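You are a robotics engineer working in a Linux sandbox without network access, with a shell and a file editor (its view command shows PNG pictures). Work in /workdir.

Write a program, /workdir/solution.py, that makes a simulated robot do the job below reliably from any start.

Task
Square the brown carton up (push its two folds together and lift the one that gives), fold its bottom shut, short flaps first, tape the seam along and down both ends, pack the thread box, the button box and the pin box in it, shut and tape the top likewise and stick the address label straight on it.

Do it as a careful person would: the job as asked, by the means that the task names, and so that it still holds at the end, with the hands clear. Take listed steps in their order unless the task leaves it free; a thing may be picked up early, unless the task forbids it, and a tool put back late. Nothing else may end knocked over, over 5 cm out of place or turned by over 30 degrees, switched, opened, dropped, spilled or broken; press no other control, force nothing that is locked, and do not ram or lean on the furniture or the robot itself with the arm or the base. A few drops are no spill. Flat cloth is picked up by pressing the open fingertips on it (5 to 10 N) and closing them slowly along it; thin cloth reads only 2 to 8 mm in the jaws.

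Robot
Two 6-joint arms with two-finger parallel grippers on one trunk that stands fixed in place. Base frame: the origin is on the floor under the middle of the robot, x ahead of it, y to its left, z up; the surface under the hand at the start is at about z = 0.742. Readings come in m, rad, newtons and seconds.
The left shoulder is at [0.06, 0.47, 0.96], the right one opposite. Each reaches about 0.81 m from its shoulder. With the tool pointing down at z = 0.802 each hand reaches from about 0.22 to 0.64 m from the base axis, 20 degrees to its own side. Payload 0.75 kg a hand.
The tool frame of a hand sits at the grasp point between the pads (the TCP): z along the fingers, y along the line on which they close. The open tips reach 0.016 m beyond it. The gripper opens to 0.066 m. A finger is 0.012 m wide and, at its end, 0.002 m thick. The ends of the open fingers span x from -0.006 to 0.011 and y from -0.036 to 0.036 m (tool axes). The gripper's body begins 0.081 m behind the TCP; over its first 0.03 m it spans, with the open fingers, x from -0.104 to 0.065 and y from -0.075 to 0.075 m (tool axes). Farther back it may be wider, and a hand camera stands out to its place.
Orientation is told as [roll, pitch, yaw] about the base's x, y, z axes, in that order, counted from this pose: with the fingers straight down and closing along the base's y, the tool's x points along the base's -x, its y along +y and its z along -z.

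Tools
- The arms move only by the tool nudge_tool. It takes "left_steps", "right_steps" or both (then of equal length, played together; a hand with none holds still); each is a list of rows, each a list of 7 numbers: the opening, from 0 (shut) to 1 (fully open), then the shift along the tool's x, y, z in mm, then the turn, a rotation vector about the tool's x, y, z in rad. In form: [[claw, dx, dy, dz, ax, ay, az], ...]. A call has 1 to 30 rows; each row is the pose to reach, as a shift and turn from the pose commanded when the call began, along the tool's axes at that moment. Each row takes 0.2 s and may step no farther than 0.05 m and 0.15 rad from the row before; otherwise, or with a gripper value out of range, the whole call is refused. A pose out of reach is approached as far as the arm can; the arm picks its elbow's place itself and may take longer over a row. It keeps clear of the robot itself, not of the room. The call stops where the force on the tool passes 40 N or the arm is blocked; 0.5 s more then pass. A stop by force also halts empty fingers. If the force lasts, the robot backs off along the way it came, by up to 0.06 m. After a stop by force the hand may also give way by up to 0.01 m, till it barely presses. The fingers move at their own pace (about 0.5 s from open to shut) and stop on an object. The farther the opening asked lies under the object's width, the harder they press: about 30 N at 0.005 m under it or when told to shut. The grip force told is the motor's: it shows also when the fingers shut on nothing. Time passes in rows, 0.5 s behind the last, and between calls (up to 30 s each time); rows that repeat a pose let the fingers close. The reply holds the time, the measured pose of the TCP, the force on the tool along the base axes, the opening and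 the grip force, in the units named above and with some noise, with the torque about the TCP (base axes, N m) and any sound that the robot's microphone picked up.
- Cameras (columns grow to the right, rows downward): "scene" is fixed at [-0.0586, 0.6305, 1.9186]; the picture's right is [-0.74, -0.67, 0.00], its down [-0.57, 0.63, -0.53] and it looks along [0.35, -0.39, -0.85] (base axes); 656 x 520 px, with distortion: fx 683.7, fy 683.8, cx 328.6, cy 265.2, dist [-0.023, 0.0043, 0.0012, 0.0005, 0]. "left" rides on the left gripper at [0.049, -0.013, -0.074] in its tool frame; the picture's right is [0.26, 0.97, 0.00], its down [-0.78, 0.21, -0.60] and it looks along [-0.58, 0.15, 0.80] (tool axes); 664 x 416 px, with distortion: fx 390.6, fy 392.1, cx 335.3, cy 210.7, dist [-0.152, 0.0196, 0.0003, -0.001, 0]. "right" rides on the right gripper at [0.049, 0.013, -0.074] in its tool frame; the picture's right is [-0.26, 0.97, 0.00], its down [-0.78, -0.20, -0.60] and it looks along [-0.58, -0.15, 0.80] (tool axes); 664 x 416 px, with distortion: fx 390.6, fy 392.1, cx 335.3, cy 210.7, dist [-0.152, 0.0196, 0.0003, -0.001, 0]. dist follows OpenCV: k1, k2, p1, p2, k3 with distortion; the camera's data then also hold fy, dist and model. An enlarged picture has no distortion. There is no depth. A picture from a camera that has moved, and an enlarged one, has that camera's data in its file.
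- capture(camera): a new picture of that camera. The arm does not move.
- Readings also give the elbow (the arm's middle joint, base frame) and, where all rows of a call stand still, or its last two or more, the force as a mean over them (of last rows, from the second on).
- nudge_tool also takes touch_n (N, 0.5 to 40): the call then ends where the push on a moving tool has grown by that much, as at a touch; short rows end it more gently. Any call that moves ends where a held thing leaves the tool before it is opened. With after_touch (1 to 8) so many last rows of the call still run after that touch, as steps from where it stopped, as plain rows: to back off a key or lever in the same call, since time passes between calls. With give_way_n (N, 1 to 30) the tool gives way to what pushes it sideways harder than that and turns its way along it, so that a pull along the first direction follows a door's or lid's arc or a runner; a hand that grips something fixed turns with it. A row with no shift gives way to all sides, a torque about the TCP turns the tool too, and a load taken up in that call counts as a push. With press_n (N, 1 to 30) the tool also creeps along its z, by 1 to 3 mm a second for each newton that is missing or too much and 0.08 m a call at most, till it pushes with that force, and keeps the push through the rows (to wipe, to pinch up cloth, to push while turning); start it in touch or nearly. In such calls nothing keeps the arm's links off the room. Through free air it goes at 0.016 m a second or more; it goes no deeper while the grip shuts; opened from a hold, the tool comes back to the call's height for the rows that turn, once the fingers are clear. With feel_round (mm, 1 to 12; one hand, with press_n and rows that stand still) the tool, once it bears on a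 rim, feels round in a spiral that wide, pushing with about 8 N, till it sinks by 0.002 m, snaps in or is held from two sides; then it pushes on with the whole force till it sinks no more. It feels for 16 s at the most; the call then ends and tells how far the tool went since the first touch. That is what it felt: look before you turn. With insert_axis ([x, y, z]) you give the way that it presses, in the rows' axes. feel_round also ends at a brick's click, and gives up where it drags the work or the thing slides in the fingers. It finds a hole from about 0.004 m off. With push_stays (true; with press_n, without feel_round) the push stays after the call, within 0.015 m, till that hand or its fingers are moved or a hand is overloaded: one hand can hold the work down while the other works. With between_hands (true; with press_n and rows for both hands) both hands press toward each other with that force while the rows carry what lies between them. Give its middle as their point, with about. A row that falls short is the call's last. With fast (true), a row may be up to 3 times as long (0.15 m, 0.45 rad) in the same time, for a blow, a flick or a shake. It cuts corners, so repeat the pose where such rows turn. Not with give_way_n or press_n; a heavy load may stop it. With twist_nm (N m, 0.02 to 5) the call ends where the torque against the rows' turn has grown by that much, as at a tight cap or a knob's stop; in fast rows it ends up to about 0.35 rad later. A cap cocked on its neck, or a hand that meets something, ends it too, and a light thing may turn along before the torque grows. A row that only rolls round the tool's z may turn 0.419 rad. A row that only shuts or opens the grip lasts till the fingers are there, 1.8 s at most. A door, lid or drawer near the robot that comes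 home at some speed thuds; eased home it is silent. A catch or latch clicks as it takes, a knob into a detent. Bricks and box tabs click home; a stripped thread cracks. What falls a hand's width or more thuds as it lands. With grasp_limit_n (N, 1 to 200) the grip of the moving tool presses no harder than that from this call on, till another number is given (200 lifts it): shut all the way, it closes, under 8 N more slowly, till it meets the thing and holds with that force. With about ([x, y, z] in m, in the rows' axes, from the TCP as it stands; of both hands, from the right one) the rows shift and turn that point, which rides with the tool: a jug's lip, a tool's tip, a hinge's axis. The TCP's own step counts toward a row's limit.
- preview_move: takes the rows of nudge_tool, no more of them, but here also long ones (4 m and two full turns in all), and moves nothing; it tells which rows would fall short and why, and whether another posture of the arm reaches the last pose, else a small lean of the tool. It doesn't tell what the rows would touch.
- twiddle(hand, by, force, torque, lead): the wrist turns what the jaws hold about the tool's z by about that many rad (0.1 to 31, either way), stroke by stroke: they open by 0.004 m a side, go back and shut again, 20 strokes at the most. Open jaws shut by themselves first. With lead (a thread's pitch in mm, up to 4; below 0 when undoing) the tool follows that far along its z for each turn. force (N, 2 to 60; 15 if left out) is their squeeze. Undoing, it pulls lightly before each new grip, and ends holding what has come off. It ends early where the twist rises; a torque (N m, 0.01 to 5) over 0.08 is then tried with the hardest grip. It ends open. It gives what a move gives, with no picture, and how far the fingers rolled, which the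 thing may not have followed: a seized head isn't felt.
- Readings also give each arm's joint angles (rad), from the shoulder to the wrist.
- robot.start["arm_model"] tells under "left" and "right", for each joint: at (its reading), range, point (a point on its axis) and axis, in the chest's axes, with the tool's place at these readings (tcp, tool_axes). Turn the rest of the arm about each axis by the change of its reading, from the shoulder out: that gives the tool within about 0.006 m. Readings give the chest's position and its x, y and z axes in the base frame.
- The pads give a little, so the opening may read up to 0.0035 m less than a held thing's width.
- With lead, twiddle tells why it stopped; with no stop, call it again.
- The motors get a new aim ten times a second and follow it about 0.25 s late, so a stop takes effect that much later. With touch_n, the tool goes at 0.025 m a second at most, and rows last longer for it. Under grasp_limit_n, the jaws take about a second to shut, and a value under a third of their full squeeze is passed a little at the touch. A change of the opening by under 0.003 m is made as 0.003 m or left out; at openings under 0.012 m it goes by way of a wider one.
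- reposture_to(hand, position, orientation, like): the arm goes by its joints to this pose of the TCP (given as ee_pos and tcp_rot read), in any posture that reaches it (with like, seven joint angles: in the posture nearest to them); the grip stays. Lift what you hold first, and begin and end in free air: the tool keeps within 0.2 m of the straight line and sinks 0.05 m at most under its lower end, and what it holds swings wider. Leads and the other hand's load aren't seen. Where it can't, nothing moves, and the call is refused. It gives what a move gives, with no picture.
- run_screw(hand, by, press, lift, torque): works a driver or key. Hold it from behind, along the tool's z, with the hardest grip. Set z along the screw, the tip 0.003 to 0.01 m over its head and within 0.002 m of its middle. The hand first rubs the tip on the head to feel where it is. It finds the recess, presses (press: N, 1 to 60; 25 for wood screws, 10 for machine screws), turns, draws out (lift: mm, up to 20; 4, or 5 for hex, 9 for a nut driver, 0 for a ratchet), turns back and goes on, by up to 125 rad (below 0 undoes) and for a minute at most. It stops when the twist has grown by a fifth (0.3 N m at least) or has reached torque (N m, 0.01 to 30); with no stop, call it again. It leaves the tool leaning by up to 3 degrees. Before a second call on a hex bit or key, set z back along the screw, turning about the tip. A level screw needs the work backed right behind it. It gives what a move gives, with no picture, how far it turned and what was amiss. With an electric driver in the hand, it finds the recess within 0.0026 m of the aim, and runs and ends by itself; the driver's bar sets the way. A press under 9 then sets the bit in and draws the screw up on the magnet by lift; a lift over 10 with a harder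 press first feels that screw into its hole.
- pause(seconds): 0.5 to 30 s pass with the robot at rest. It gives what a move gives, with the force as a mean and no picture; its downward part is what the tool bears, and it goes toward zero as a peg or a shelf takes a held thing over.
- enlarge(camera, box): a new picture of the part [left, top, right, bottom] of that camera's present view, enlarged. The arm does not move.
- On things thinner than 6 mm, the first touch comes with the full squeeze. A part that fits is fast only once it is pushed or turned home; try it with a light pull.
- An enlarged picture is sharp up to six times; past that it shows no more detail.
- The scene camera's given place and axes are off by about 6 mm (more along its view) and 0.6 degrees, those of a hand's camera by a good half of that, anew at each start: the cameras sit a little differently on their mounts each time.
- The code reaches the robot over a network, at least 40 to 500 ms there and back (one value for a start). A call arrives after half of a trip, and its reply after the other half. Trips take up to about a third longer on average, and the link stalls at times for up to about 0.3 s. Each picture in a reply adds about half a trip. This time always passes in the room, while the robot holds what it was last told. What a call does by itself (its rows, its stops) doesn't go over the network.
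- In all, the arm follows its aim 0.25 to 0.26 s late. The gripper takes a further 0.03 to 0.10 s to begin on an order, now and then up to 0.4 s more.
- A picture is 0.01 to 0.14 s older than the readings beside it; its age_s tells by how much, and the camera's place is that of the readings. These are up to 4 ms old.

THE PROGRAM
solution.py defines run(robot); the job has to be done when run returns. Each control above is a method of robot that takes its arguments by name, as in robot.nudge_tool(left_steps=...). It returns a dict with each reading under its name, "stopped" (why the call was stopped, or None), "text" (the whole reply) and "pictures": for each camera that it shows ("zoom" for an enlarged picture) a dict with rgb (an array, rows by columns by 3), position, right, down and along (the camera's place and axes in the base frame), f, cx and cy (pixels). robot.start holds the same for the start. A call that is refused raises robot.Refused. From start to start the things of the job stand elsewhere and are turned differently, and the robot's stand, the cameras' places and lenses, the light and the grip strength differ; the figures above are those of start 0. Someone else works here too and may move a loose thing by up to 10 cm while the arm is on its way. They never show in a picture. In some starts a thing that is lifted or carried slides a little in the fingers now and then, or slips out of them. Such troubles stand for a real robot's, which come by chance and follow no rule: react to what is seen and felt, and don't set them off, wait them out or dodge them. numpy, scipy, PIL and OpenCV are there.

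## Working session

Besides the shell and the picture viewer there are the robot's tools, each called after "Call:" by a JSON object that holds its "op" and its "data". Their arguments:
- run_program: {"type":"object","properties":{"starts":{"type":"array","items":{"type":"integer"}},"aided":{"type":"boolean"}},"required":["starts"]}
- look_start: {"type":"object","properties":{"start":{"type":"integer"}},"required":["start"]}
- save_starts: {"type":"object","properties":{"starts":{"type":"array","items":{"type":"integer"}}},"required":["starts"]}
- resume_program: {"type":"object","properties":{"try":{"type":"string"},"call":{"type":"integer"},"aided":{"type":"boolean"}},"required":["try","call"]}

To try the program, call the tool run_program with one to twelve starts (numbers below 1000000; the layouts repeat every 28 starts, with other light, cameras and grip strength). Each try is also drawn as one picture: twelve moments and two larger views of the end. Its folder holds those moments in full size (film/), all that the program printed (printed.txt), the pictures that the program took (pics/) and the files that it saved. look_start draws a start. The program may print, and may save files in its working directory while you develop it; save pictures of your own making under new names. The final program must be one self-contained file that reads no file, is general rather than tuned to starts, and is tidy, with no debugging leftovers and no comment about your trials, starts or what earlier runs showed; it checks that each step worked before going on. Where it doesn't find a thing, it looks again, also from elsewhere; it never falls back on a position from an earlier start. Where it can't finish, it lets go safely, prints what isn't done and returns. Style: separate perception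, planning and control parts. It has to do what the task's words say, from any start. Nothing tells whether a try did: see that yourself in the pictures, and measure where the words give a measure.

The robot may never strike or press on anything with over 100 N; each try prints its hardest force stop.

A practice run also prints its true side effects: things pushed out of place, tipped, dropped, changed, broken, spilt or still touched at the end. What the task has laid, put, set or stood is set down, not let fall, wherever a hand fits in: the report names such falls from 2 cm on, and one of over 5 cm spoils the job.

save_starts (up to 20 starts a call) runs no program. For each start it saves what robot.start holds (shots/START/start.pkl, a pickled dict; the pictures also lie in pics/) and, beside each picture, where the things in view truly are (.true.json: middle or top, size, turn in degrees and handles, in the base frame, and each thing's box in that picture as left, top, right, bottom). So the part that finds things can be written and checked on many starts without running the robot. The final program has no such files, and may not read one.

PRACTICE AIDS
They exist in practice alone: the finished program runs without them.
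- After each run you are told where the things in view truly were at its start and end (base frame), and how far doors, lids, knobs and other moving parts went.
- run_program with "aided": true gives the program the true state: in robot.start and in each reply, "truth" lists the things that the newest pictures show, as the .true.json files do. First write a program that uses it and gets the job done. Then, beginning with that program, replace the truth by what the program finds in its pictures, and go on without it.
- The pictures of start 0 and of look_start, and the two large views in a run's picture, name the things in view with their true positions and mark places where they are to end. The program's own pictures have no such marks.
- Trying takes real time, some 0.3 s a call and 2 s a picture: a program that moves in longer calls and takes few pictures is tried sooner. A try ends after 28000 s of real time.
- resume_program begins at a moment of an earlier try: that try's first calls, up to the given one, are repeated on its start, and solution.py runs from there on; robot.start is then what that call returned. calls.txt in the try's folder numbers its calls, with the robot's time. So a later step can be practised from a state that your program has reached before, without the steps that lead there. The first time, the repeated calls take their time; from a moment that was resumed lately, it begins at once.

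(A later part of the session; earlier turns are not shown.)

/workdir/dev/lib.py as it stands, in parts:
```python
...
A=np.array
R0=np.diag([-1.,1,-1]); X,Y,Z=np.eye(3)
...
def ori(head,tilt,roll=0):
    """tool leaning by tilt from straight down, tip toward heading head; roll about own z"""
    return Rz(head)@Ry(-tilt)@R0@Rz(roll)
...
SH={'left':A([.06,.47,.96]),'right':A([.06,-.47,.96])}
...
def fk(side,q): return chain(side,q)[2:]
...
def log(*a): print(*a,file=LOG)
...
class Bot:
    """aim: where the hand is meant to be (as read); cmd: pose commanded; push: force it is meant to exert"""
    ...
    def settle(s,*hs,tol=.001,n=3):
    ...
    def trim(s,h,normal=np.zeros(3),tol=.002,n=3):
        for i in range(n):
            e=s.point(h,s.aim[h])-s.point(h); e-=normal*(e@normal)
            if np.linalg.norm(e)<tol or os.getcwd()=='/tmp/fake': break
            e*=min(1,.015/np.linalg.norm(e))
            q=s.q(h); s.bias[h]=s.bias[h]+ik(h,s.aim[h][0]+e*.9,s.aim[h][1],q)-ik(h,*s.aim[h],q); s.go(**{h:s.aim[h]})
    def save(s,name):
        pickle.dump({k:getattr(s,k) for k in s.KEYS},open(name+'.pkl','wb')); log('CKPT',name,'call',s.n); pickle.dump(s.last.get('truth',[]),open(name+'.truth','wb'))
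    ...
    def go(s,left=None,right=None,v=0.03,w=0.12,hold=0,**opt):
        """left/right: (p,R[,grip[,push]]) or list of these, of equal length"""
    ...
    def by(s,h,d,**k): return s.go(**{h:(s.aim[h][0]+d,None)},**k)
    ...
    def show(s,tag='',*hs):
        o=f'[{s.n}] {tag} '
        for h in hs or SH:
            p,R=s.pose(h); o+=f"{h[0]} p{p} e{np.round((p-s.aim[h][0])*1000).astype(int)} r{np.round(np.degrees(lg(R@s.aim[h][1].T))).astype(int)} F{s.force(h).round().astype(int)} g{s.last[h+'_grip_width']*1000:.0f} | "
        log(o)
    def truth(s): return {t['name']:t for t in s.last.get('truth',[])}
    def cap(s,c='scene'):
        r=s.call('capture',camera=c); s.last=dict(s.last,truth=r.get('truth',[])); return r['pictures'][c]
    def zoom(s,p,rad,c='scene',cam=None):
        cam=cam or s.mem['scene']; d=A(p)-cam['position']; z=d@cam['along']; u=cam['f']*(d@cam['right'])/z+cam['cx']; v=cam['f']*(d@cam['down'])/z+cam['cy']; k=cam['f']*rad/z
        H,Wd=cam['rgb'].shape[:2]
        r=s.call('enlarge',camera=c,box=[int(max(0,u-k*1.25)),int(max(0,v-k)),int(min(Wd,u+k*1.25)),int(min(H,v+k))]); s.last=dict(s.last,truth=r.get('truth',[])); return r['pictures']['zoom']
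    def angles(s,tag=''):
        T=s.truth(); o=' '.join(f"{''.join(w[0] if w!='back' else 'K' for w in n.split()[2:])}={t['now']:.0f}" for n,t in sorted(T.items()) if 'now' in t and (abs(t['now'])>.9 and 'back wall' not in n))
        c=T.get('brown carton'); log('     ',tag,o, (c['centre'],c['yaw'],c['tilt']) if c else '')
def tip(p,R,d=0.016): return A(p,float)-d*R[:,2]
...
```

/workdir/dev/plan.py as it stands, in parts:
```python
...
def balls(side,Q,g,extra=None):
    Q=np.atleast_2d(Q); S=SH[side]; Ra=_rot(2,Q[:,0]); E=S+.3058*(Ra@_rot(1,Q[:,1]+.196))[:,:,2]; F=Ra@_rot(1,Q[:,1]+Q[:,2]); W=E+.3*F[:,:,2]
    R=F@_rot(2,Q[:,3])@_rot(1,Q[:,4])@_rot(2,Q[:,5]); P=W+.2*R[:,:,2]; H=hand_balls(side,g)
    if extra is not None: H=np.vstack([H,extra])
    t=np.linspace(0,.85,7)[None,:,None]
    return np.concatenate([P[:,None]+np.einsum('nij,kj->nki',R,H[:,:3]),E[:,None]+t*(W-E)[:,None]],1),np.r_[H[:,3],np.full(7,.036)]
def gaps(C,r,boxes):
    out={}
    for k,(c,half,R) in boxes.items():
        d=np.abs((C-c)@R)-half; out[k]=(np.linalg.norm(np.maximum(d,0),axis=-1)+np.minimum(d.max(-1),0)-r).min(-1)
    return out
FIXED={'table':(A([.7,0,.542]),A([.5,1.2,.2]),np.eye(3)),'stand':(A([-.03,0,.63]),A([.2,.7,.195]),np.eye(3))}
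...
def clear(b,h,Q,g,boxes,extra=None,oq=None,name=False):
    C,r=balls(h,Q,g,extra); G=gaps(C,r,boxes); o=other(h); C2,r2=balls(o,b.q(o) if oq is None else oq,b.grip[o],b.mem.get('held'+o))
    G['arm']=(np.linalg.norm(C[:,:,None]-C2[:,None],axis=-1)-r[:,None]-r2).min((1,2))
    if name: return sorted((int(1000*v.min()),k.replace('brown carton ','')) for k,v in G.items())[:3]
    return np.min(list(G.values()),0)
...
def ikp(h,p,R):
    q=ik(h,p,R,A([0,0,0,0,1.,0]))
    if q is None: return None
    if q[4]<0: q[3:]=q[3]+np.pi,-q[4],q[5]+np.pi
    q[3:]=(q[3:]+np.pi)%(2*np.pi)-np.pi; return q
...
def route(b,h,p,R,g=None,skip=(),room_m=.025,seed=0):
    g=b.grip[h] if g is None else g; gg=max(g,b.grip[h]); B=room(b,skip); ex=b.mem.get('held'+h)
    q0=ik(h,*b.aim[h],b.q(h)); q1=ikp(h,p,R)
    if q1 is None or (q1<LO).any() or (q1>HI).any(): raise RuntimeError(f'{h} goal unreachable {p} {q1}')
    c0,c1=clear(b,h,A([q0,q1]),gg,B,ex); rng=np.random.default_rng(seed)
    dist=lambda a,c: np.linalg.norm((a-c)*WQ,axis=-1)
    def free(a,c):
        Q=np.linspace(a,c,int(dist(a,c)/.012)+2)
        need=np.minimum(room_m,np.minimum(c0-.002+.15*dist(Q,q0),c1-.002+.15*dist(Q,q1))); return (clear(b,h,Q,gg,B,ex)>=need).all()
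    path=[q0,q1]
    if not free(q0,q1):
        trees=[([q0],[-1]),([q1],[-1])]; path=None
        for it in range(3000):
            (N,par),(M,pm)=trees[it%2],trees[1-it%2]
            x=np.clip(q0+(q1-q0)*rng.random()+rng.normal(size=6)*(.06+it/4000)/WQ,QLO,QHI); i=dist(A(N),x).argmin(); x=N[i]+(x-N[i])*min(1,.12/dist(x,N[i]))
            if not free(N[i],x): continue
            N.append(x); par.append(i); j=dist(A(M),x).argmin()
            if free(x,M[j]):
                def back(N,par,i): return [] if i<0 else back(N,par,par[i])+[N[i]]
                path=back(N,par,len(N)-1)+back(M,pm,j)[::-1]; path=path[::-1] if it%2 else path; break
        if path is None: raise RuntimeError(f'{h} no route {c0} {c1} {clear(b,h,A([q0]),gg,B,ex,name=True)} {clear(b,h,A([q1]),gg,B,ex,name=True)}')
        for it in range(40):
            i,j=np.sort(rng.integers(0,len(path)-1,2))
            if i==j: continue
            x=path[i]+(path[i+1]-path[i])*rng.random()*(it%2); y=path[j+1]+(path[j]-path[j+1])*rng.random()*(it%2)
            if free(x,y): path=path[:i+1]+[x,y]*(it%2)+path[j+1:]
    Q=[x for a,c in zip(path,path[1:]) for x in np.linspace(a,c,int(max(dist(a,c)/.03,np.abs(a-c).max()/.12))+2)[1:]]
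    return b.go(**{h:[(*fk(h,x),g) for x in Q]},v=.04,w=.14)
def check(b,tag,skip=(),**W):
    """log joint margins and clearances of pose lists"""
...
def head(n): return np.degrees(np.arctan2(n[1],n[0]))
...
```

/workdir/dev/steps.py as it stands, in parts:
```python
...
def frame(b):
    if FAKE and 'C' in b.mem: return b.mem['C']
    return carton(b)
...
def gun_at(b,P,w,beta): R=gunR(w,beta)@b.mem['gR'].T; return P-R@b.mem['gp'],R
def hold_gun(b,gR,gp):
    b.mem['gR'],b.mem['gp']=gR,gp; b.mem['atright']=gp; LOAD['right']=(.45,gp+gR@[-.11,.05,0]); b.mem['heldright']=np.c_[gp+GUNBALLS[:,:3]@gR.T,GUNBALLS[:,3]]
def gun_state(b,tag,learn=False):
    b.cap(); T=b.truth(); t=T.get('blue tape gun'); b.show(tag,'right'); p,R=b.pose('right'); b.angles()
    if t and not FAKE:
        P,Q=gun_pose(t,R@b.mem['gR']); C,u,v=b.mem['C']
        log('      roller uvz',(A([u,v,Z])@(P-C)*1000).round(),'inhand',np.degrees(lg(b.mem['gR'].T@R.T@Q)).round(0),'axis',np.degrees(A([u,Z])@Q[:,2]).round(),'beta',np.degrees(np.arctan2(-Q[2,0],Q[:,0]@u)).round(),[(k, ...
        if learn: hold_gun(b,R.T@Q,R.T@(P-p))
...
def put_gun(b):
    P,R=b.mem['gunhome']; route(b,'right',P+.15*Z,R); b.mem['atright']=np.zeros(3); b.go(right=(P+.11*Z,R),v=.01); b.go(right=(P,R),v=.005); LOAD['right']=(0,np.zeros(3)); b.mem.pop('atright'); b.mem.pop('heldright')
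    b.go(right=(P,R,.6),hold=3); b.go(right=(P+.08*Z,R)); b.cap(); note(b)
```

View /workdir/view/a.png

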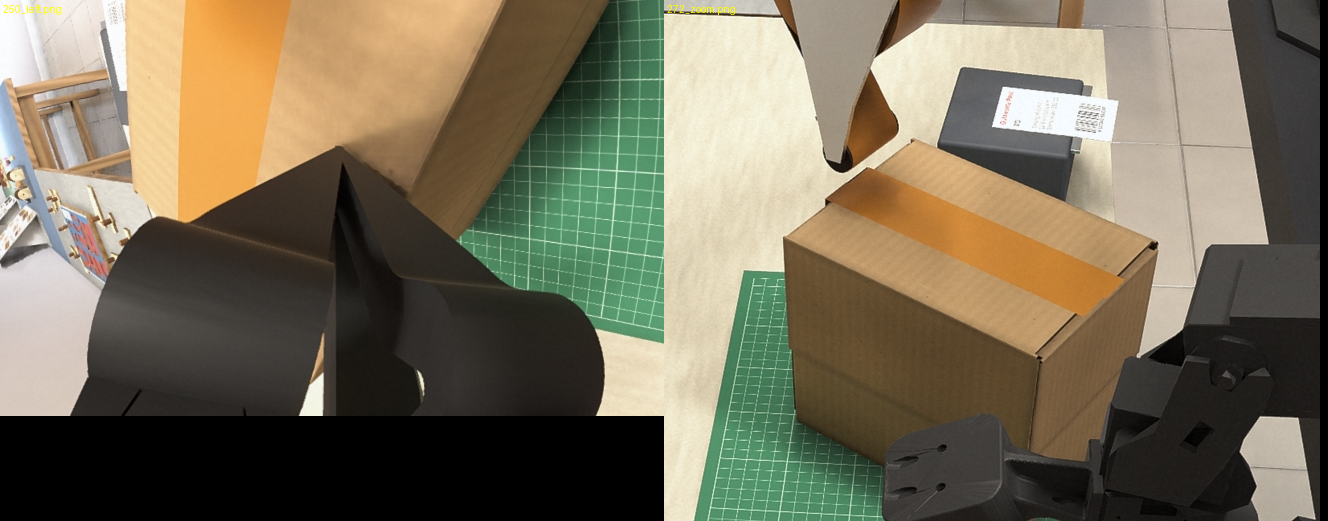

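```bash
cd /workdir
cat > solution.py <<'E'
import sys; sys.path.insert(0,'/workdir/dev')
from steps import *
def run(robot):
    b=Bot(robot,'/workdir/runs/045_start15/turn.pkl'); C,u,v=b.mem['C']; w=head(v); hold_gun(b,b.mem['gR'],b.mem['gp'])
    def at(s,z,be,F=(0,0)): return (*gun_at(b,C+s*u+z*Z,w,be),0,F[0]*u+F[1]*Z)
    def look(): b.zoom(C-.03*u,.17)
    def G(tag,L,pic=0,n=None,**k):
        b.go(right=L,v=.006,w=.05,**k)
        if n is not None: b.trim('right',n)
        gun_state(b,tag); b.save(tag)
        if pic: look()
    G('a',[at(-.104,.013,27,(0,-6))])
    G('b',[at(-.111,.007,25,(3,-5))])
    G('c',[at(-.114,-.006,22,(6,-3))])
    G('d',[at(-.114,-.02,20,(7,0))])
    G('e',[at(-.114,-.035,20,(7,0))])
    G('down',[at(-.114,-.05,20,(7,0))])
    for be in (26,32,38,44,50,56):
        G(f'cut{be}',[at(-.114,-.05,be,(6,0))])
    G('away',[at(-.135,-.05,56)]); G('up',[at(-.135,.03,75)])
    b.go(left=(None,None,0,0*Z)); b.by('left',.06*Z); route(b,'left',A([.35,.4,1.0]),R0); G('back',[at(-.1,.05,70),at(.1,.05,60)],1)
E
python3 dev/fake.py 15 2>&1 | tail -3
```

```text
dry run ok
```

Call:
{"op": "resume_program", "data": {"try": "045_start15", "call": 212, "aided": true}}

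```text
start 15: the program ran to its end; ended at 319 s after 35 calls; force stops 0; side effects: pc gun is still touched; picture: runs/046_start15/film.png
truly, at the start (base frame, m): brown carton middle [0.463, 0.07, 0.744], turned -90.0 degrees; thread box middle [0.415, 0.301, 0.757], turned -29.0 degrees; brown carton inside top [0.421, 0.07, 0.815], turned -90.0 degrees; button box middle [0.637, 0.262, 0.756], turned -46.0 degrees; pin box middle [0.379, 0.451, 0.753], turned -121.0 degrees; address label middle [0.354, -0.325, 0.815], turned -98.0 degrees; brown carton back bottom flap middle [0.378, -0.07, 0.753], turned to 0.0 degrees (shut 90.0, open 0.0); brown carton left bottom flap middle [0.383, 0.1, 0.75], turned to 0.0 degrees (shut 90.0, open 0.0); brown carton front bottom flap middle [0.379, 0.07, 0.744], turned to 0.0 degrees (shut 90.0, open 0.0); brown carton back wall middle [0.462, -0.07, 0.753], turned to 178.0 degrees (shut 90.0, open 0.0); brown carton left wall middle [0.463, 0.1, 0.75], turned to 2.0 degrees (shut 90.0, open 0.0); brown carton left top flap middle [0.543, 0.099, 0.75], turned to 0.0 degrees (shut 90.0, open 0.0); brown carton back top flap middle [0.546, -0.071, 0.753], turned to 0.0 degrees (shut 90.0, open 0.0); brown carton front top flap middle [0.547, 0.069, 0.744], turned to 0.0 degrees (shut 90.0, open 0.0); label feeder middle [0.386, -0.329, 0.777], turned -98.0 degrees
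truly, at the end (base frame, m): brown carton middle [0.384, -0.082, 0.861], turned -33.0 degrees; thread box middle [0.413, 0.309, 0.757], turned -27.0 degrees; brown carton inside top [0.423, -0.021, 0.903], turned -33.0 degrees; button box middle [0.637, 0.262, 0.756], turned -46.0 degrees; pin box middle [0.379, 0.451, 0.753], turned -121.0 degrees; address label middle [0.354, -0.325, 0.815], turned -98.0 degrees; blue tape gun middle [0.484, -0.058, 1.1], turned -33.0 degrees; brown carton back bottom flap middle [0.444, 0.008, 0.909], turned to 90.3 degrees (shut 90.0, open 0.0); brown carton front bottom flap middle [0.403, -0.052, 0.909], turned to 90.3 degrees (shut 90.0, open 0.0); brown carton right bottom flap middle [0.479, -0.057, 0.905], turned to 90.0 degrees (shut 90.0, open 0.0); brown carton left bottom flap middle [0.368, 0.014, 0.905], turned to 90.0 degrees (shut 90.0, open 0.0); brown carton back wall middle [0.463, 0.038, 0.861], turned to 90.9 degrees (shut 90.0, open 0.0); brown carton right wall middle [0.509, -0.077, 0.861], turned to 89.1 degrees (shut 90.0, open 0.0); brown carton left wall middle [0.338, 0.034, 0.861], turned to 89.1 degrees (shut 90.0, open 0.0); brown carton right top flap middle [0.509, -0.077, 0.781], turned to -0.0 degrees (shut 90.0, open 0.0); brown carton back top flap middle [0.463, 0.038, 0.777], turned to 0.4 degrees (shut 90.0, open 0.0)
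truly, parts that move: brown carton back bottom flap turns from 90 (shut) to 0 (open) degrees: 0 at the start, 0 to 90.3 on the way, 90.3 at the end; brown carton left bottom flap turns from 90 (shut) to 0 (open) degrees: 0 at the start, 0 to 90 on the way, 90 at the end; brown carton front bottom flap turns from 90 (shut) to 0 (open) degrees: 0 at the start, 0 to 90.3 on the way, 90.3 at the end; brown carton back wall turns from 90 (shut) to 0 (open) degrees: 178 at the start, 90.8 to 178 on the way, 90.9 at the end; brown carton left wall turns from 90 (shut) to 0 (open) degrees: 2 at the start, 2 to 89.2 on the way, 89.1 at the end; brown carton left top flap turns from 90 (shut) to 0 (open) degrees: 0 at the start, 0 to 0 on the way, 0 at the end; brown carton back top flap turns from 90 (shut) to 0 (open) degrees: 0 at the start, 0 to 1.8 on the way, 0.4 at the end; brown carton front top flap turns from 90 (shut) to 0 (open) degrees: 0 at the start, 0 to 0 on the way, 0 at the end
```

```bash
cd /workdir; dev/L 200 | sed 's/Kbf=90 //; s/lbf=90 lw=89//; s/rbf=90//; s/rw=89//; s/.tf=[0-9] //g' | grep -v -e CKPT -e fbf; dev/V 2 .8 'zoom|right|left' 3
```

```text
/workdir/runs/046_start15
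[214] a r p[0.205  0.1264 1.0314] e[-4  0 -9] r[ 1  1 -1] F[  3 -24  -6] g22 | 
      roller uvz [-116.   -3.    0.] inhand [ 1. -0. -1.] axis [-1. -1.] beta 30.0 []
[216] b r p[0.2028 0.1313 1.0247] e[ 3 -1 -4] r[ 1  0 -1] F[  0 -15  -3] g22 | 
      roller uvz [-117.   -0.   -2.] inhand [ 1.  0. -2.] axis [-2. -2.] beta 28.0 []
   ! 217 ['heard: rip']
[218] c r p[0.2018 0.135  1.0082] e[ 9 -2  1] r[ 3  0 -2] F[-2 -6 -2] g22 | 
      roller uvz [-117.    3.  -16.] inhand [ 1. -0. -4.] axis [-3. -3.] beta 27.0 []
   ! 219 ['heard: rip']
[220] d r p[0.1982 0.1365 0.9876] e[ 9 -3  0] r[ 2 -1 -2] F[ -1 -18  -3] g22 | 
      roller uvz [-116.    1.  -30.] inhand [ 1. -0. -4.] axis [-3. -3.] beta 25.0 []
   ! 221 ['heard: rip']
[222] e r p[0.1975 0.1372 0.9686] e[ 8 -2 -4] r[ 1 -1 -2] F[-6 12 -4] g22 | 
      roller uvz [-118.    2.  -49.] inhand [ 0. -0. -5.] axis [-2. -2.] beta 25.0 []
[224] down r p[0.198  0.1372 0.9594] e[ 8 -2  2] r[ 1 -1 -1] F[-4 -5 -2] g22 | 
      roller uvz [-116.    3.  -56.] inhand [ 0.  0. -5.] axis [-1. -2.] beta 24.0 []
[226] cut26 r p[0.2094 0.1319 0.9714] e[10 -1 -3] r[ 1 -1 -2] F[-4 18 -9] g22 | 
      roller uvz [-116.    4.  -62.] inhand [ 0.  0. -5.] axis [-2. -2.] beta 30.0 []
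[228] cut32 r p[0.2209 0.1238 0.987 ] e[11 -2 -4] r[ 1 -1 -2] F[-4 20 -8] g22 | 
      roller uvz [-116.    2.  -62.] inhand [-0. -0. -5.] axis [-2. -1.] beta 36.0 []
[230] cut38 r p[0.2335 0.1145 1.0013] e[11 -4 -4] r[ 1 -1 -2] F[-4 24 -7] g22 | 
      roller uvz [-116.    2.  -62.] inhand [-0. -0. -5.] axis [-2. -1.] beta 42.0 []
   ! 231 ['heard: snap']
[232] cut44 r p[0.2475 0.1067 1.0142] e[12 -3 -4] r[ 0 -2 -2] F[-1 27 -5] g22 | 
      roller uvz [-117.    3.  -61.] inhand [ 0. -0. -5.] axis [-2. -1.] beta 48.0 []
[234] cut50 r p[0.2598 0.0981 1.0258] e[10 -2 -4] r[ 0 -2 -2] F[-2 25 -2] g22 | 
      roller uvz [-119.    5.  -59.] inhand [-0.  0. -5.] axis [-1. -1.] beta 54.0 []
[236] cut56 r p[0.2731 0.0882 1.0404] e[ 8 -2  2] r[ 0 -2 -1] F[-2 23 -1] g22 | 
      roller uvz [-121.    4.  -52.] inhand [-0.  0. -5.] axis [-1. -1.] beta 60.0 []
[238] away r p[0.2452 0.1024 1.0397] e[-3  1  1] r[ 0 -1 -1] F[ -2 -19  -8] g22 | 
      roller uvz [-155.    2.  -54.] inhand [ 0.  0. -5.] axis [-1. -1.] beta 60.0 []
[240] up r p[0.3004 0.0688 1.124 ] e[  0   2 -11] r[-1  0  0] F[ 2 10 -6] g22 | 
      roller uvz [-150.   -2.   20.] inhand [-2.  0. -4.] axis [2. 1.] beta 78.0 []
[246] back r p[ 0.4562 -0.0329  1.1389] e[ 1  1 -5] r[ 0  0 -1] F[11 16  1] g22 | 
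      roller uvz [87.  3. 42.] inhand [ 2.  0. -4.] axis [-2. -1.] beta 64.0 []
```

View /workdir/view/a.png

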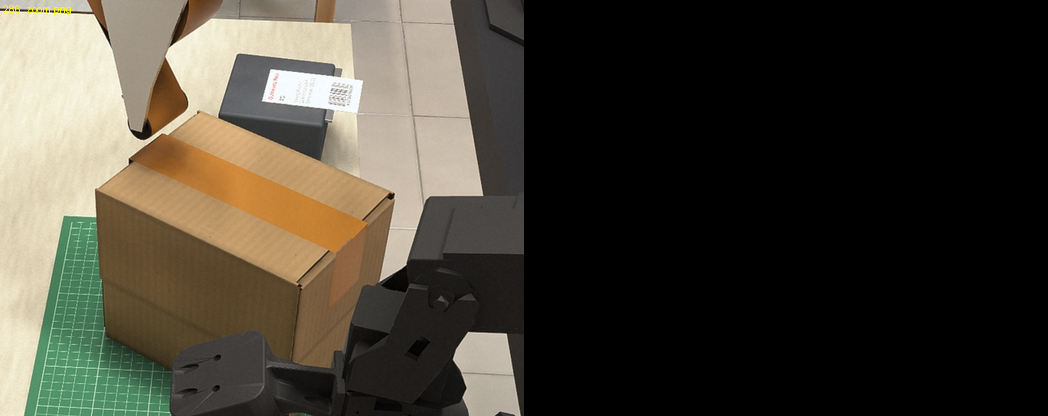

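```bash
cd /workdir
python3 - <<'E'
s=open('/workdir/dev/plan.py').read()
s=s.replace("return (clear(b,h,Q,gg,B,ex)>=need).all()","return (clear(b,h,Q,gg,B,ex)>=need).all() and (up is None or min((fk(h,x)[1]@up[0])[2] for x in Q[::3])>up[1])")
s=s.replace("rng=np.random.default_rng(seed)\n    dist","rng=np.random.default_rng(seed); up=b.mem.get('up'+h)\n    dist")
open('/workdir/dev/plan.py','w').write(s)
s=open('/workdir/dev/steps.py').read()
s=s.replace("b.mem['atright']=gp;","b.mem['atright']=gp; b.mem['upright']=(gR[:,2],-.25);").replace("b.mem.pop('heldright')","b.mem.pop('heldright'); b.mem.pop('upright')")
open('/workdir/dev/steps.py','w').write(s)
E
cat > solution.py <<'E'
import sys; sys.path.insert(0,'/workdir/dev')
from steps import *
def run(robot):
    b=Bot(robot,'/workdir/runs/046_start15/back.pkl'); C,u,v=b.mem['C']; hold_gun(b,b.mem['gR'],b.mem['gp'])
    put_gun(b); C,u,v=b.mem['C']=frame(b); b.save('put')
    H=C-.087*Z-.02*u; N={'left':-v,'right':v}; R={'left':ori(head(-v)+20,48,0),'right':ori(head(v)+25,48,0)}
    def at(h,d,z=0,F=0,s=0): return (tip(H-N[h]*(.0735+d)+z*Z+s*u,R[h]),R[h],0,F*N[h])
    def both(*a,**k): W={h:[at(h,*a)] for h in SH}; check(b,str(a),[k for k in b.mem['boxes'] if 'carton' in k],**W); b.go(**W,**k)
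    def S(tag,pic=1):
        b.zoom(C-.03*Z,.22) if pic else b.cap(); b.show(tag); b.angles(); T=b.truth(); log('    ',[(k[13:],t['centre']) for k,t in T.items() if 'bottom' in k][:2])
    for h in SH: route(b,h,*at(h,.03)[:3])
    both(.008); b.settle('left','right'); S('near',0); b.save('near')
    both(0,0,0,v=.004); both(0,0,4); both(0,0,9,hold=2); S('squeeze')
    for z in (.025,.05,.075,.09): both(0,z,9,v=.006); S(f'lift {z}')
    b.save('hang')
    for z in (.04,.005): both(0,z,9,v=.006); S(f'lower {z}')
    both(0,.005,0); both(.03,.005,0); S('free')
E
python3 dev/fake.py 15 2>&1 | tail -3; grep check /tmp/fake/log.txt | cut -c1-170
```

```text
dry run ok
   check (0.008,) left margin 0.46 pitch 0.97 [(71, 'blue tape gun'), (75, 'table'), (104, 'thread box')]
   check (0.008,) right margin 0.78 pitch 0.52 [(50, 'label feeder'), (71, 'blue tape gun'), (75, 'table')]
   check (0, 0, 0) left margin 0.46 pitch 0.96 [(67, 'blue tape gun'), (75, 'table'), (109, 'thread box')]
   check (0, 0, 0) right margin 0.76 pitch 0.52 [(56, 'label feeder'), (67, 'blue tape gun'), (75, 'table')]
   check (0, 0, 4) left margin 0.46 pitch 0.96 [(67, 'blue tape gun'), (75, 'table'), (109, 'thread box')]
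   check (0, 0, 4) right margin 0.76 pitch 0.52 [(56, 'label feeder'), (67, 'blue tape gun'), (75, 'table')]
   check (0, 0, 9) left margin 0.46 pitch 0.96 [(67, 'blue tape gun'), (75, 'table'), (109, 'thread box')]
   check (0, 0, 9) right margin 0.76 pitch 0.52 [(56, 'label feeder'), (67, 'blue tape gun'), (75, 'table')]
   check (0, 0.025, 9) left margin 0.51 pitch 0.99 [(45, 'blue tape gun'), (100, 'table'), (125, 'thread box')]
   check (0, 0.025, 9) right margin 0.82 pitch 0.52 [(45, 'blue tape gun'), (71, 'label feeder'), (100, 'table')]
   check (0, 0.05, 9) left margin 0.55 pitch 1.02 [(26, 'blue tape gun'), (125, 'table'), (144, 'arm')]
   check (0, 0.05, 9) right margin 0.88 pitch 0.53 [(26, 'blue tape gun'), (89, 'label feeder'), (125, 'table')]
   check (0, 0.075, 9) left margin 0.59 pitch 1.05 [(13, 'blue tape gun'), (144, 'arm'), (150, 'table')]
   check (0, 0.075, 9) right margin 0.94 pitch 0.55 [(13, 'blue tape gun'), (110, 'label feeder'), (144, 'arm')]
   check (0, 0.09, 9) left margin 0.61 pitch 1.07 [(11, 'blue tape gun'), (144, 'arm'), (165, 'table')]
   check (0, 0.09, 9) right margin 0.97 pitch 0.57 [(11, 'blue tape gun'), (123, 'label feeder'), (144, 'arm')]
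   check (0, 0.04, 9) left margin 0.53 pitch 1.01 [(33, 'blue tape gun'), (115, 'table'), (136, 'thread box')]
   check (0, 0.04, 9) right margin 0.86 pitch 0.53 [(33, 'blue tape gun'), (82, 'label feeder'), (115, 'table')]
   check (0, 0.005, 9) left margin 0.47 pitch 0.97 [(63, 'blue tape gun'), (80, 'table'), (112, 'thread box')]
   check (0, 0.005, 9) right margin 0.77 pitch 0.52 [(59, 'label feeder'), (63, 'blue tape gun'), (80, 'table')]
   check (0, 0.005, 0) left margin 0.47 pitch 0.97 [(63, 'blue tape gun'), (80, 'table'), (112, 'thread box')]
   check (0, 0.005, 0) right margin 0.77 pitch 0.52 [(59, 'label feeder'), (63, 'blue tape gun'), (80, 'table')]
   check (0.03, 0.005, 0) left margin 0.46 pitch 1.01 [(80, 'blue tape gun'), (80, 'table'), (96, 'thread box')]
   check (0.03, 0.005, 0) right margin 0.81 pitch 0.54 [(38, 'label feeder'), (80, 'blue tape gun'), (80, 'table')]
```

Call:
{"op": "resume_program", "data": {"try": "046_start15", "call": 246, "aided": true}}

```text
start 15: the program ran to its end; ended at 373 s after 35 calls; force stops 3, the hardest at 56 N; side effects: pc carton front bottom is still touched; picture: runs/047_start15/film.png
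truly, at the start (base frame, m): brown carton middle [0.463, 0.07, 0.744], turned -90.0 degrees; thread box middle [0.415, 0.301, 0.757], turned -29.0 degrees; brown carton inside top [0.421, 0.07, 0.815], turned -90.0 degrees; button box middle [0.637, 0.262, 0.756], turned -46.0 degrees; pin box middle [0.379, 0.451, 0.753], turned -121.0 degrees; address label middle [0.354, -0.325, 0.815], turned -98.0 degrees; brown carton back bottom flap middle [0.378, -0.07, 0.753], turned to 0.0 degrees (shut 90.0, open 0.0); brown carton left bottom flap middle [0.383, 0.1, 0.75], turned to 0.0 degrees (shut 90.0, open 0.0); brown carton front bottom flap middle [0.379, 0.07, 0.744], turned to 0.0 degrees (shut 90.0, open 0.0); brown carton back wall middle [0.462, -0.07, 0.753], turned to 178.0 degrees (shut 90.0, open 0.0); brown carton left wall middle [0.463, 0.1, 0.75], turned to 2.0 degrees (shut 90.0, open 0.0); brown carton left top flap middle [0.543, 0.099, 0.75], turned to 0.0 degrees (shut 90.0, open 0.0); brown carton back top flap middle [0.546, -0.071, 0.753], turned to 0.0 degrees (shut 90.0, open 0.0); brown carton front top flap middle [0.547, 0.069, 0.744], turned to 0.0 degrees (shut 90.0, open 0.0); label feeder middle [0.386, -0.329, 0.777], turned -98.0 degrees
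truly, at the end (base frame, m): brown carton middle [0.373, -0.12, 0.861], turned -23.0 degrees; thread box middle [0.413, 0.309, 0.757], turned -27.0 degrees; brown carton inside top [0.401, -0.054, 0.903], turned -23.0 degrees; button box middle [0.637, 0.262, 0.756], turned -46.0 degrees; pin box middle [0.379, 0.451, 0.753], turned -121.0 degrees; address label middle [0.354, -0.325, 0.815], turned -98.0 degrees; brown carton front bottom flap middle [0.387, -0.087, 0.909], turned to 90.3 degrees (shut 90.0, open 0.0); brown carton back wall middle [0.431, 0.011, 0.861], turned to 90.9 degrees (shut 90.0, open 0.0); brown carton left bottom flap middle [0.341, -0.028, 0.905], turned to 90.0 degrees (shut 90.0, open 0.0); brown carton back bottom flap middle [0.417, -0.021, 0.909], turned to 90.3 degrees (shut 90.0, open 0.0); brown carton right bottom flap middle [0.463, -0.08, 0.905], turned to 90.0 degrees (shut 90.0, open 0.0); brown carton back top flap middle [0.431, 0.012, 0.777], turned to -0.9 degrees (shut 90.0, open 0.0); brown carton left wall middle [0.308, -0.014, 0.861], turned to 89.1 degrees (shut 90.0, open 0.0); brown carton right wall middle [0.495, -0.094, 0.861], turned to 89.1 degrees (shut 90.0, open 0.0); brown carton left top flap middle [0.308, -0.014, 0.781], turned to 0.0 degrees (shut 90.0, open 0.0); label feeder middle [0.386, -0.329, 0.777], turned -98.0 degrees
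truly, parts that move: brown carton back bottom flap turns from 90 (shut) to 0 (open) degrees: 0 at the start, 0 to 90.3 on the way, 90.3 at the end; brown carton left bottom flap turns from 90 (shut) to 0 (open) degrees: 0 at the start, 0 to 90 on the way, 90 at the end; brown carton front bottom flap turns from 90 (shut) to 0 (open) degrees: 0 at the start, 0 to 90.3 on the way, 90.3 at the end; brown carton back wall turns from 90 (shut) to 0 (open) degrees: 178 at the start, 90.9 to 178 on the way, 90.9 at the end; brown carton left wall turns from 90 (shut) to 0 (open) degrees: 2 at the start, 2 to 89.1 on the way, 89.1 at the end; brown carton left top flap turns from 90 (shut) to 0 (open) degrees: 0 at the start, 0 to 0 on the way, 0 at the end; brown carton back top flap turns from 90 (shut) to 0 (open) degrees: 0 at the start, -1.4 to 0.4 on the way, -0.9 at the end; brown carton front top flap turns from 90 (shut) to 0 (open) degrees: 0 at the start, 0 to 0 on the way, 0 at the end
```

```bash
cd /workdir; dev/L 200 | sed 's/Kbf=90 //; s/lbf=90 lw=89//; s/rbf=90//; s/rw=89//' | grep -v -e check; dev/V 4 .6 'zoom' 8
```

```text
/workdir/runs/047_start15
CKPT put call 254
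[262] near l p[0.4545 0.0682 0.8341] e[ 1 -1  1] r[0 0 0] F[ 2 -1  4] g0 | r p[ 0.3615 -0.0913  0.834 ] e[1 0 1] r[0 0 0] F[ 7  6 -7] g0 | 
       fbf=90   ([0.384, -0.082, 0.861], -33.0, 90)
     [('front bottom flap', [0.403, -0.052, 0.909]), ('back bottom flap', [0.444, 0.008, 0.909])]
CKPT near call 262
[266] squeeze l p[0.4508 0.0656 0.8319] e[ 1  3 -1] r[0 1 1] F[10  6  0] g0 | r p[ 0.3659 -0.0844  0.8335] e[1 0 1] r[0 0 0] F[ -5 -10  -1] g0 | 
       fbf=90    ([0.384, -0.082, 0.862], -32.0, 90)
     [('front bottom flap', [0.403, -0.052, 0.909]), ('back bottom flap', [0.443, 0.008, 0.909])]
[268] lift 0.025 l p[0.4508 0.0655 0.8561] e[ 1  3 -2] r[0 0 0] F[ 5  8 -7] g0 | r p[ 0.3657 -0.0853  0.8589] e[ 1 -1  1] r[0 0 0] F[ 0 -4 -8] g0 | 
       fbf=90    ([0.386, -0.084, 0.862], -31.0, 90)
     [('front bottom flap', [0.405, -0.053, 0.91]), ('back bottom flap', [0.444, 0.008, 0.909])]
[270] lift 0.05 l p[0.4499 0.0651 0.8821] e[ 0  3 -1] r[0 0 0] F[ 6  7 -6] g0 | r p[ 0.3642 -0.0858  0.8831] e[-1 -1  0] r[0 0 0] F[-5 -6 -7] g0 | 
       fbf=90    ([0.386, -0.084, 0.861], -31.0, 90)
     [('front bottom flap', [0.404, -0.054, 0.909]), ('back bottom flap', [0.444, 0.007, 0.909])]
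[272] lift 0.075 l p[0.4506 0.0648 0.906 ] e[ 1  3 -2] r[0 0 0] F[ 5  7 -7] g0 | r p[ 0.3634 -0.086   0.9087] e[-2 -1  1] r[0 0 0] F[-5 -6 -7] g0 | 
       fbf=90    ([0.386, -0.084, 0.861], -31.0, 90)
     [('front bottom flap', [0.404, -0.054, 0.909]), ('back bottom flap', [0.444, 0.007, 0.909])]
[274] lift 0.09 l p[0.4443 0.0582 0.9254] e[-5 -4  3] r[ 0  0 -1] F[ 4  6 -6] g0 | r p[ 0.3645 -0.0842  0.9261] e[-1  0  3] r[0 0 0] F[-2 -4 -5] g0 | 
       fbf=90    ([0.383, -0.091, 0.861], -30.0, 90)
     [('front bottom flap', [0.401, -0.06, 0.909]), ('back bottom flap', [0.439, 0.002, 0.909])]
CKPT hang call 274
[276] lower 0.04 l p[0.4204 0.0351 0.8768] e[-29 -27   4] r[-1  0 -4] F[ 2 -1  3] g0 | r p[ 0.3759 -0.0688  0.9268] e[11 16 54] r[ 5 -4 -1] F[-8 -7 37] g0 | 
       Ktf=-1 fbf=90    ([0.372, -0.12, 0.861], -23.0, 90)
     [('front bottom flap', [0.386, -0.088, 0.909]), ('left bottom flap', [0.341, -0.029, 0.905])]
   ! 277 ['stopped in row 2 (right hand): the force on the tool passed its limit at 40 N (the readings are from after the stop); the commande']
[278] lower 0.005 l p[0.4201 0.0358 0.8727] e[0 0 0] r[0 0 0] F[-2  0 -3] g0 | r p[ 0.3768 -0.0674  0.9268] e[0 0 0] r[0 0 0] F[0 0 0] g0 | 
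       Ktf=-1 fbf=90    ([0.372, -0.12, 0.861], -23.0, 90)
     [('front bottom flap', [0.387, -0.087, 0.909]), ('left bottom flap', [0.341, -0.029, 0.905])]
   ! 279 ['stopped in row 4 (right hand): the force on the tool passed its limit at 40 N (the readings are from after the stop); the commande']
   ! 280 ['stopped in row 4 (right hand): the force on the tool passed its limit at 56 N (the readings are from after the stop); the commande']
[281] free l p[0.4554 0.0745 0.851 ] e[0 0 0] r[0 0 0] F[ 4 -2  0] g0 | r p[ 0.3791 -0.0782  0.9276] e[0 0 0] r[0 0 0] F[-2 -2  0] g0 | 
       fbf=90    ([0.373, -0.12, 0.861], -23.0, 90)
     [('front bottom flap', [0.387, -0.087, 0.909]), ('left bottom flap', [0.341, -0.028, 0.905])]
```

View /workdir/view/a.png

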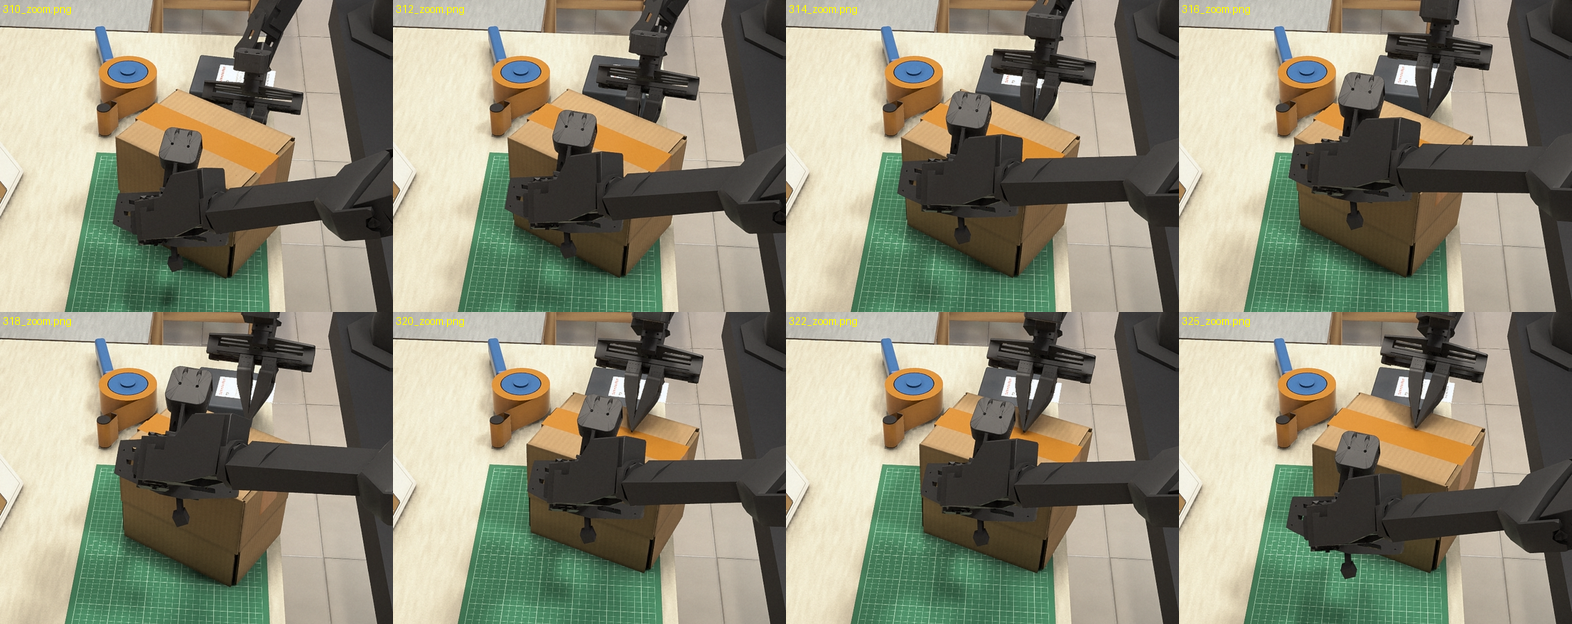

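```bash
cd /workdir
cat >> dev/steps.py <<'E'
def vpose(h,H,phi,th,roll,g=.7,F=0,out=0,tilt=45):
    """open jaws round a vertical edge; phi: heading of the diagonal from left to right, th: turn about it"""
    d=Rz(phi)[:,0]; n=d if h=='left' else -d; Q=rv(np.radians(th)*d)
    R=Q@ori(head(n),90-(90-tilt)*np.cos(np.radians(th)),roll)
    return tip(H-n*(.1265-.033*g+out),R),R,g,F*n
def flip_path(H0,phi0,H1,phi1,sgn,rolls,F=8):
    K=[(H0+(0,0,z),phi0,0) for z in (0,.02,.04,.06)]
    top=.742+.185
    for t in np.linspace(0,1,19)[1:]:
        H=H0+(H1-H0)*t; H[2]=np.interp(t,[0,.15,.5,.75,1],[H0[2]+.06,top,top,top-.02,H1[2]+.07]); K.append((H,phi0+(phi1-phi0)*t,sgn*180*t))
    K+=[(H1+(0,0,z),phi1,sgn*180) for z in (.045,.02,0)]
    return {h:[vpose(h,H,p,t,rolls[h],F=F) for H,p,t in K] for h in SH}
E
cd /tmp/fake; cat > /tmp/r.py <<'E'
import sys; sys.path.insert(0,'/workdir/dev')
from steps import *
m=pickle.load(open('/workdir/runs/047_start15/put.pkl','rb'))['mem']; B={k:v for k,v in m['boxes'].items() if 'carton' not in k}; B.update(FIXED)
H0=A([.424,-.021,.85])
for H1,p1 in ((A([.42,0,.80]),-68),(A([.42,.02,.80]),-90),(A([.42,0,.8]),-50)):
 for sgn in (1,-1):
  for roll in (0,180):
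    W=flip_path(H0,-68,H1,p1,sgn,{'left':roll,'right':roll}); o=''
    for h in SH:
      for br in (0,1):
        q=ikp(h,*W[h][0][:2]); Q=[]
        if br: q[3:]=(A([q[3]+np.pi,-q[4],q[5]+np.pi])+np.pi)%(2*np.pi)-np.pi
        for x in W[h]:
            q=ik(h,*x[:2],q); Q.append(q)
            if q is None: break
        if q is None: o+=' | unreach'; continue
        Q=A(Q); G=gaps(*balls(h,Q,.7),B); k=min(G,key=lambda k:G[k].min())
        o+=' | %s%s m%.2f s%.2f d%.2f %s %d'%(h[0],'+-'[br],min((Q-LO).min(),(HI-Q).min()),np.abs(Q[:,4]).min(),np.abs(np.diff(Q,axis=0)).max(),k[:5],G[k].min()*1000)
    print(p1,sgn,roll,o)
E
python3 /tmp/r.py
```

```text
-68 1 0  | l+ m0.60 s0.01 d0.33 table 52 | l- m-1.93 s0.01 d0.33 table 52 | r+ m-2.05 s0.96 d0.33 blue  -2 | r- m-0.04 s0.96 d0.33 blue  -2
-68 1 180  | l+ m0.60 s0.01 d0.33 table 53 | l- m-1.93 s0.01 d0.33 table 53 | r+ m0.11 s0.96 d0.33 blue  46 | r- m-2.05 s0.96 d0.33 blue  46
-68 -1 0  | l+ m-0.39 s0.13 d1.40 table 52 | l- m-1.52 s0.13 d1.40 table 52 | r+ m0.15 s0.91 d0.32 blue  -2 | r- m-1.40 s0.91 d0.32 blue  -2
-68 -1 180  | l+ m-1.52 s0.13 d1.40 table 53 | l- m0.61 s0.13 d1.40 table 53 | r+ m-1.40 s0.91 d0.32 label 45 | r- m-0.06 s0.91 d0.32 label 45
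-90 1 0  | l+ m0.50 s0.07 d1.41 threa 20 | l- m-2.21 s0.07 d1.41 threa 20 | r+ m-2.06 s0.68 d0.37 label -17 | r- m0.28 s0.68 d0.37 label -17
-90 1 180  | l+ m0.50 s0.07 d1.41 table 53 | l- m-2.21 s0.07 d1.41 table 53 | r+ m0.41 s0.68 d0.37 label 46 | r- m-2.06 s0.68 d0.37 label 46
-90 -1 0  | l+ m0.52 s0.30 d0.54 threa 20 | l- m-1.40 s0.30 d0.54 threa 20 | r+ m0.30 s0.54 d0.46 label -17 | r- m-1.50 s0.54 d0.46 label -17
-90 -1 180  | l+ m-1.40 s0.30 d0.54 table 53 | l- m0.55 s0.30 d0.54 table 53 | r+ m-1.50 s0.54 d0.46 label 45 | r- m0.09 s0.54 d0.46 label 45
-50 1 0  | l+ m0.15 s0.04 d1.13 stand 48 | l- m-3.00 s0.04 d1.13 stand 48 | unreach | unreach
-50 1 180  | l+ m0.08 s0.04 d1.13 table 53 | l- m-3.00 s0.04 d1.13 table 53 | unreach | unreach
-50 -1 0  | l+ m-1.64 s0.06 d0.80 stand 48 | l- m0.08 s0.06 d0.80 stand 48 | unreach | unreach
-50 -1 180  | l+ m-1.64 s0.06 d0.80 table 53 | l- m0.61 s0.06 d0.80 table 53 | unreach | unreach
```

```bash
cd /workdir; python3 - <<'E'
s=open('/workdir/dev/steps.py').read()
s=s.replace("def vpose(h,H,phi,th,roll,g=.7,F=0,out=0,tilt=45):","def vpose(h,H,phi,th,opt,g=.7,F=0,out=0):")
s=s.replace("R=Q@ori(head(n),90-(90-tilt)*np.cos(np.radians(th)),roll)","roll,t0,t1,off=opt; c=np.cos(np.radians(th)); R=Rz(off)@Q@ori(head(n),90-(90-(t0 if c>0 else t1))*c,roll)")
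open('/workdir/dev/steps.py','w').write(s)
E
cd /tmp/fake; cat > /tmp/r.py <<'E'
import sys,itertools; sys.path.insert(0,'/workdir/dev')
from steps import *
m=pickle.load(open('/workdir/runs/047_start15/put.pkl','rb'))['mem']; B={k:v for k,v in m['boxes'].items() if 'carton' not in k}; B.update(FIXED)
H0=A([.424,-.021,.85])
for H1,p1 in ((A([.42,0,.80]),-68),(A([.42,.0,.80]),-90),(A([.42,0,.8]),-105)):
 for sgn in (1,-1):
  res={h:[] for h in SH}
  for opt in itertools.product((0,180),(45,58),(45,58),(-15,0,15)):
    W=flip_path(H0,-68,H1,p1,sgn,{'left':opt,'right':opt})
    for h in SH:
        q=ikp(h,*W[h][0][:2]); Q=[]
        for x in W[h]:
            q=ik(h,*x[:2],q); Q.append(q)
            if q is None: break
        if q is None: continue
        Q=A(Q); G=gaps(*balls(h,Q,.7),B); k=min(G,key=lambda k:G[k].min()); mm,s,c=min((Q-LO).min(),(HI-Q).min()),np.abs(Q[:,4]).min(),G[k].min()
        res[h].append((round(min(mm*2,s,c*15),2),opt,round(mm,2),round(s,2),int(c*1000)))
  print(p1,sgn,*[[tuple(map(lambda x:x if isinstance(x,tuple) else float(x),r)) for r in sorted(res[h])[-2:]] for h in SH])
E
python3 /tmp/r.py
```

```text
-68 1 [(0.54, (180, 58, 45, -15), 0.56, 0.54, 53.0), (0.55, (180, 58, 58, -15), 0.46, 0.55, 48.0)] [(0.46, (180, 45, 45, -15), 0.35, 0.68, 30.0), (0.46, (180, 45, 58, -15), 0.39, 0.68, 30.0)]
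-68 -1 [(0.33, (0, 45, 45, -15), 0.35, 0.33, 37.0), (0.33, (0, 58, 45, -15), 0.35, 0.33, 37.0)] [(-0.03, (0, 45, 45, 0), 0.15, 0.91, -2.0), (-0.03, (0, 58, 45, 0), 0.23, 0.91, -2.0)]
-90 1 [(0.59, (180, 58, 45, -15), 0.47, 0.59, 53.0), (0.59, (180, 58, 58, -15), 0.47, 0.59, 43.0)] [(0.46, (180, 45, 45, -15), 0.56, 0.48, 30.0), (0.47, (180, 45, 45, 15), 0.25, 0.92, 31.0)]
-90 -1 [(0.33, (0, 45, 45, -15), 0.54, 0.55, 22.0), (0.33, (0, 58, 45, -15), 0.54, 0.68, 22.0)] [(-0.3, (0, 58, 45, 0), 0.37, 0.57, -20.0), (-0.3, (0, 58, 45, 15), 0.13, 0.82, -20.0)]
-105 1 [(0.55, (180, 58, 45, -15), 0.28, 0.62, 53.0), (0.55, (180, 58, 58, -15), 0.28, 0.62, 48.0)] [(0.42, (180, 45, 45, 15), 0.36, 0.66, 27.0), (0.45, (180, 45, 45, 0), 0.5, 0.45, 30.0)]
-105 -1 [(0.55, (0, 45, 45, -15), 0.36, 0.55, 52.0), (0.68, (0, 58, 45, -15), 0.36, 0.68, 52.0)] [(-0.3, (0, 58, 45, 0), 0.43, 0.3, -20.0), (-0.3, (0, 58, 45, 15), 0.23, 0.56, -20.0)]
```

```bash
cd /workdir; cat > solution.py <<'E'
import sys; sys.path.insert(0,'/workdir/dev')
from steps import *
def run(robot):
    b=Bot(robot,'/workdir/runs/047_start15/put.pkl'); C,u,v=b.mem['C']
    H0=C.copy(); H0[2]=.85; H1=A([.42,0,.806]); p0=head(u)-35; O={'left':(180,58,45,-15),'right':(180,45,45,0)}
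    def at(out,F=0): return {h:[vpose(h,H0,p0,0,O[h],F=F,out=out)] for h in SH}
    def S(tag,pic=1):
        b.zoom(C-.0*Z,.24) if pic else b.cap(); b.show(tag); b.angles(); T=b.truth(); log('    ',[(k[13:],t['centre']) for k,t in T.items() if 'bottom' in k][:2])
    for h in SH: route(b,h,*at(.045)[h][0][:3])
    b.go(**at(.012)); b.settle('left','right'); S('near',0); b.save('near')
    b.go(**at(0),v=.004); b.go(**at(0,9),hold=2); S('squeeze')
    W=flip_path(H0,p0,H1,-75,1,O,9); n=len(W['left'])
    for a,e in ((0,4),(4,9),(9,13),(13,17),(17,22),(22,n)):
        b.go(**{h:W[h][a:e] for h in SH},v=.012,w=.07); S(f'{e}')
    for F,out in ((0,0),(0,.05)): b.go(**{h:[vpose(h,H1,-75,180,O[h],F=F,out=out)] for h in SH},v=.01)
    S('free'); b.save('flipped')
E
python3 dev/fake.py 15 2>&1 | tail -3; grep -E 'check|fast' /tmp/fake/log.txt | cut -c1-170
```

```text
dry run ok
```

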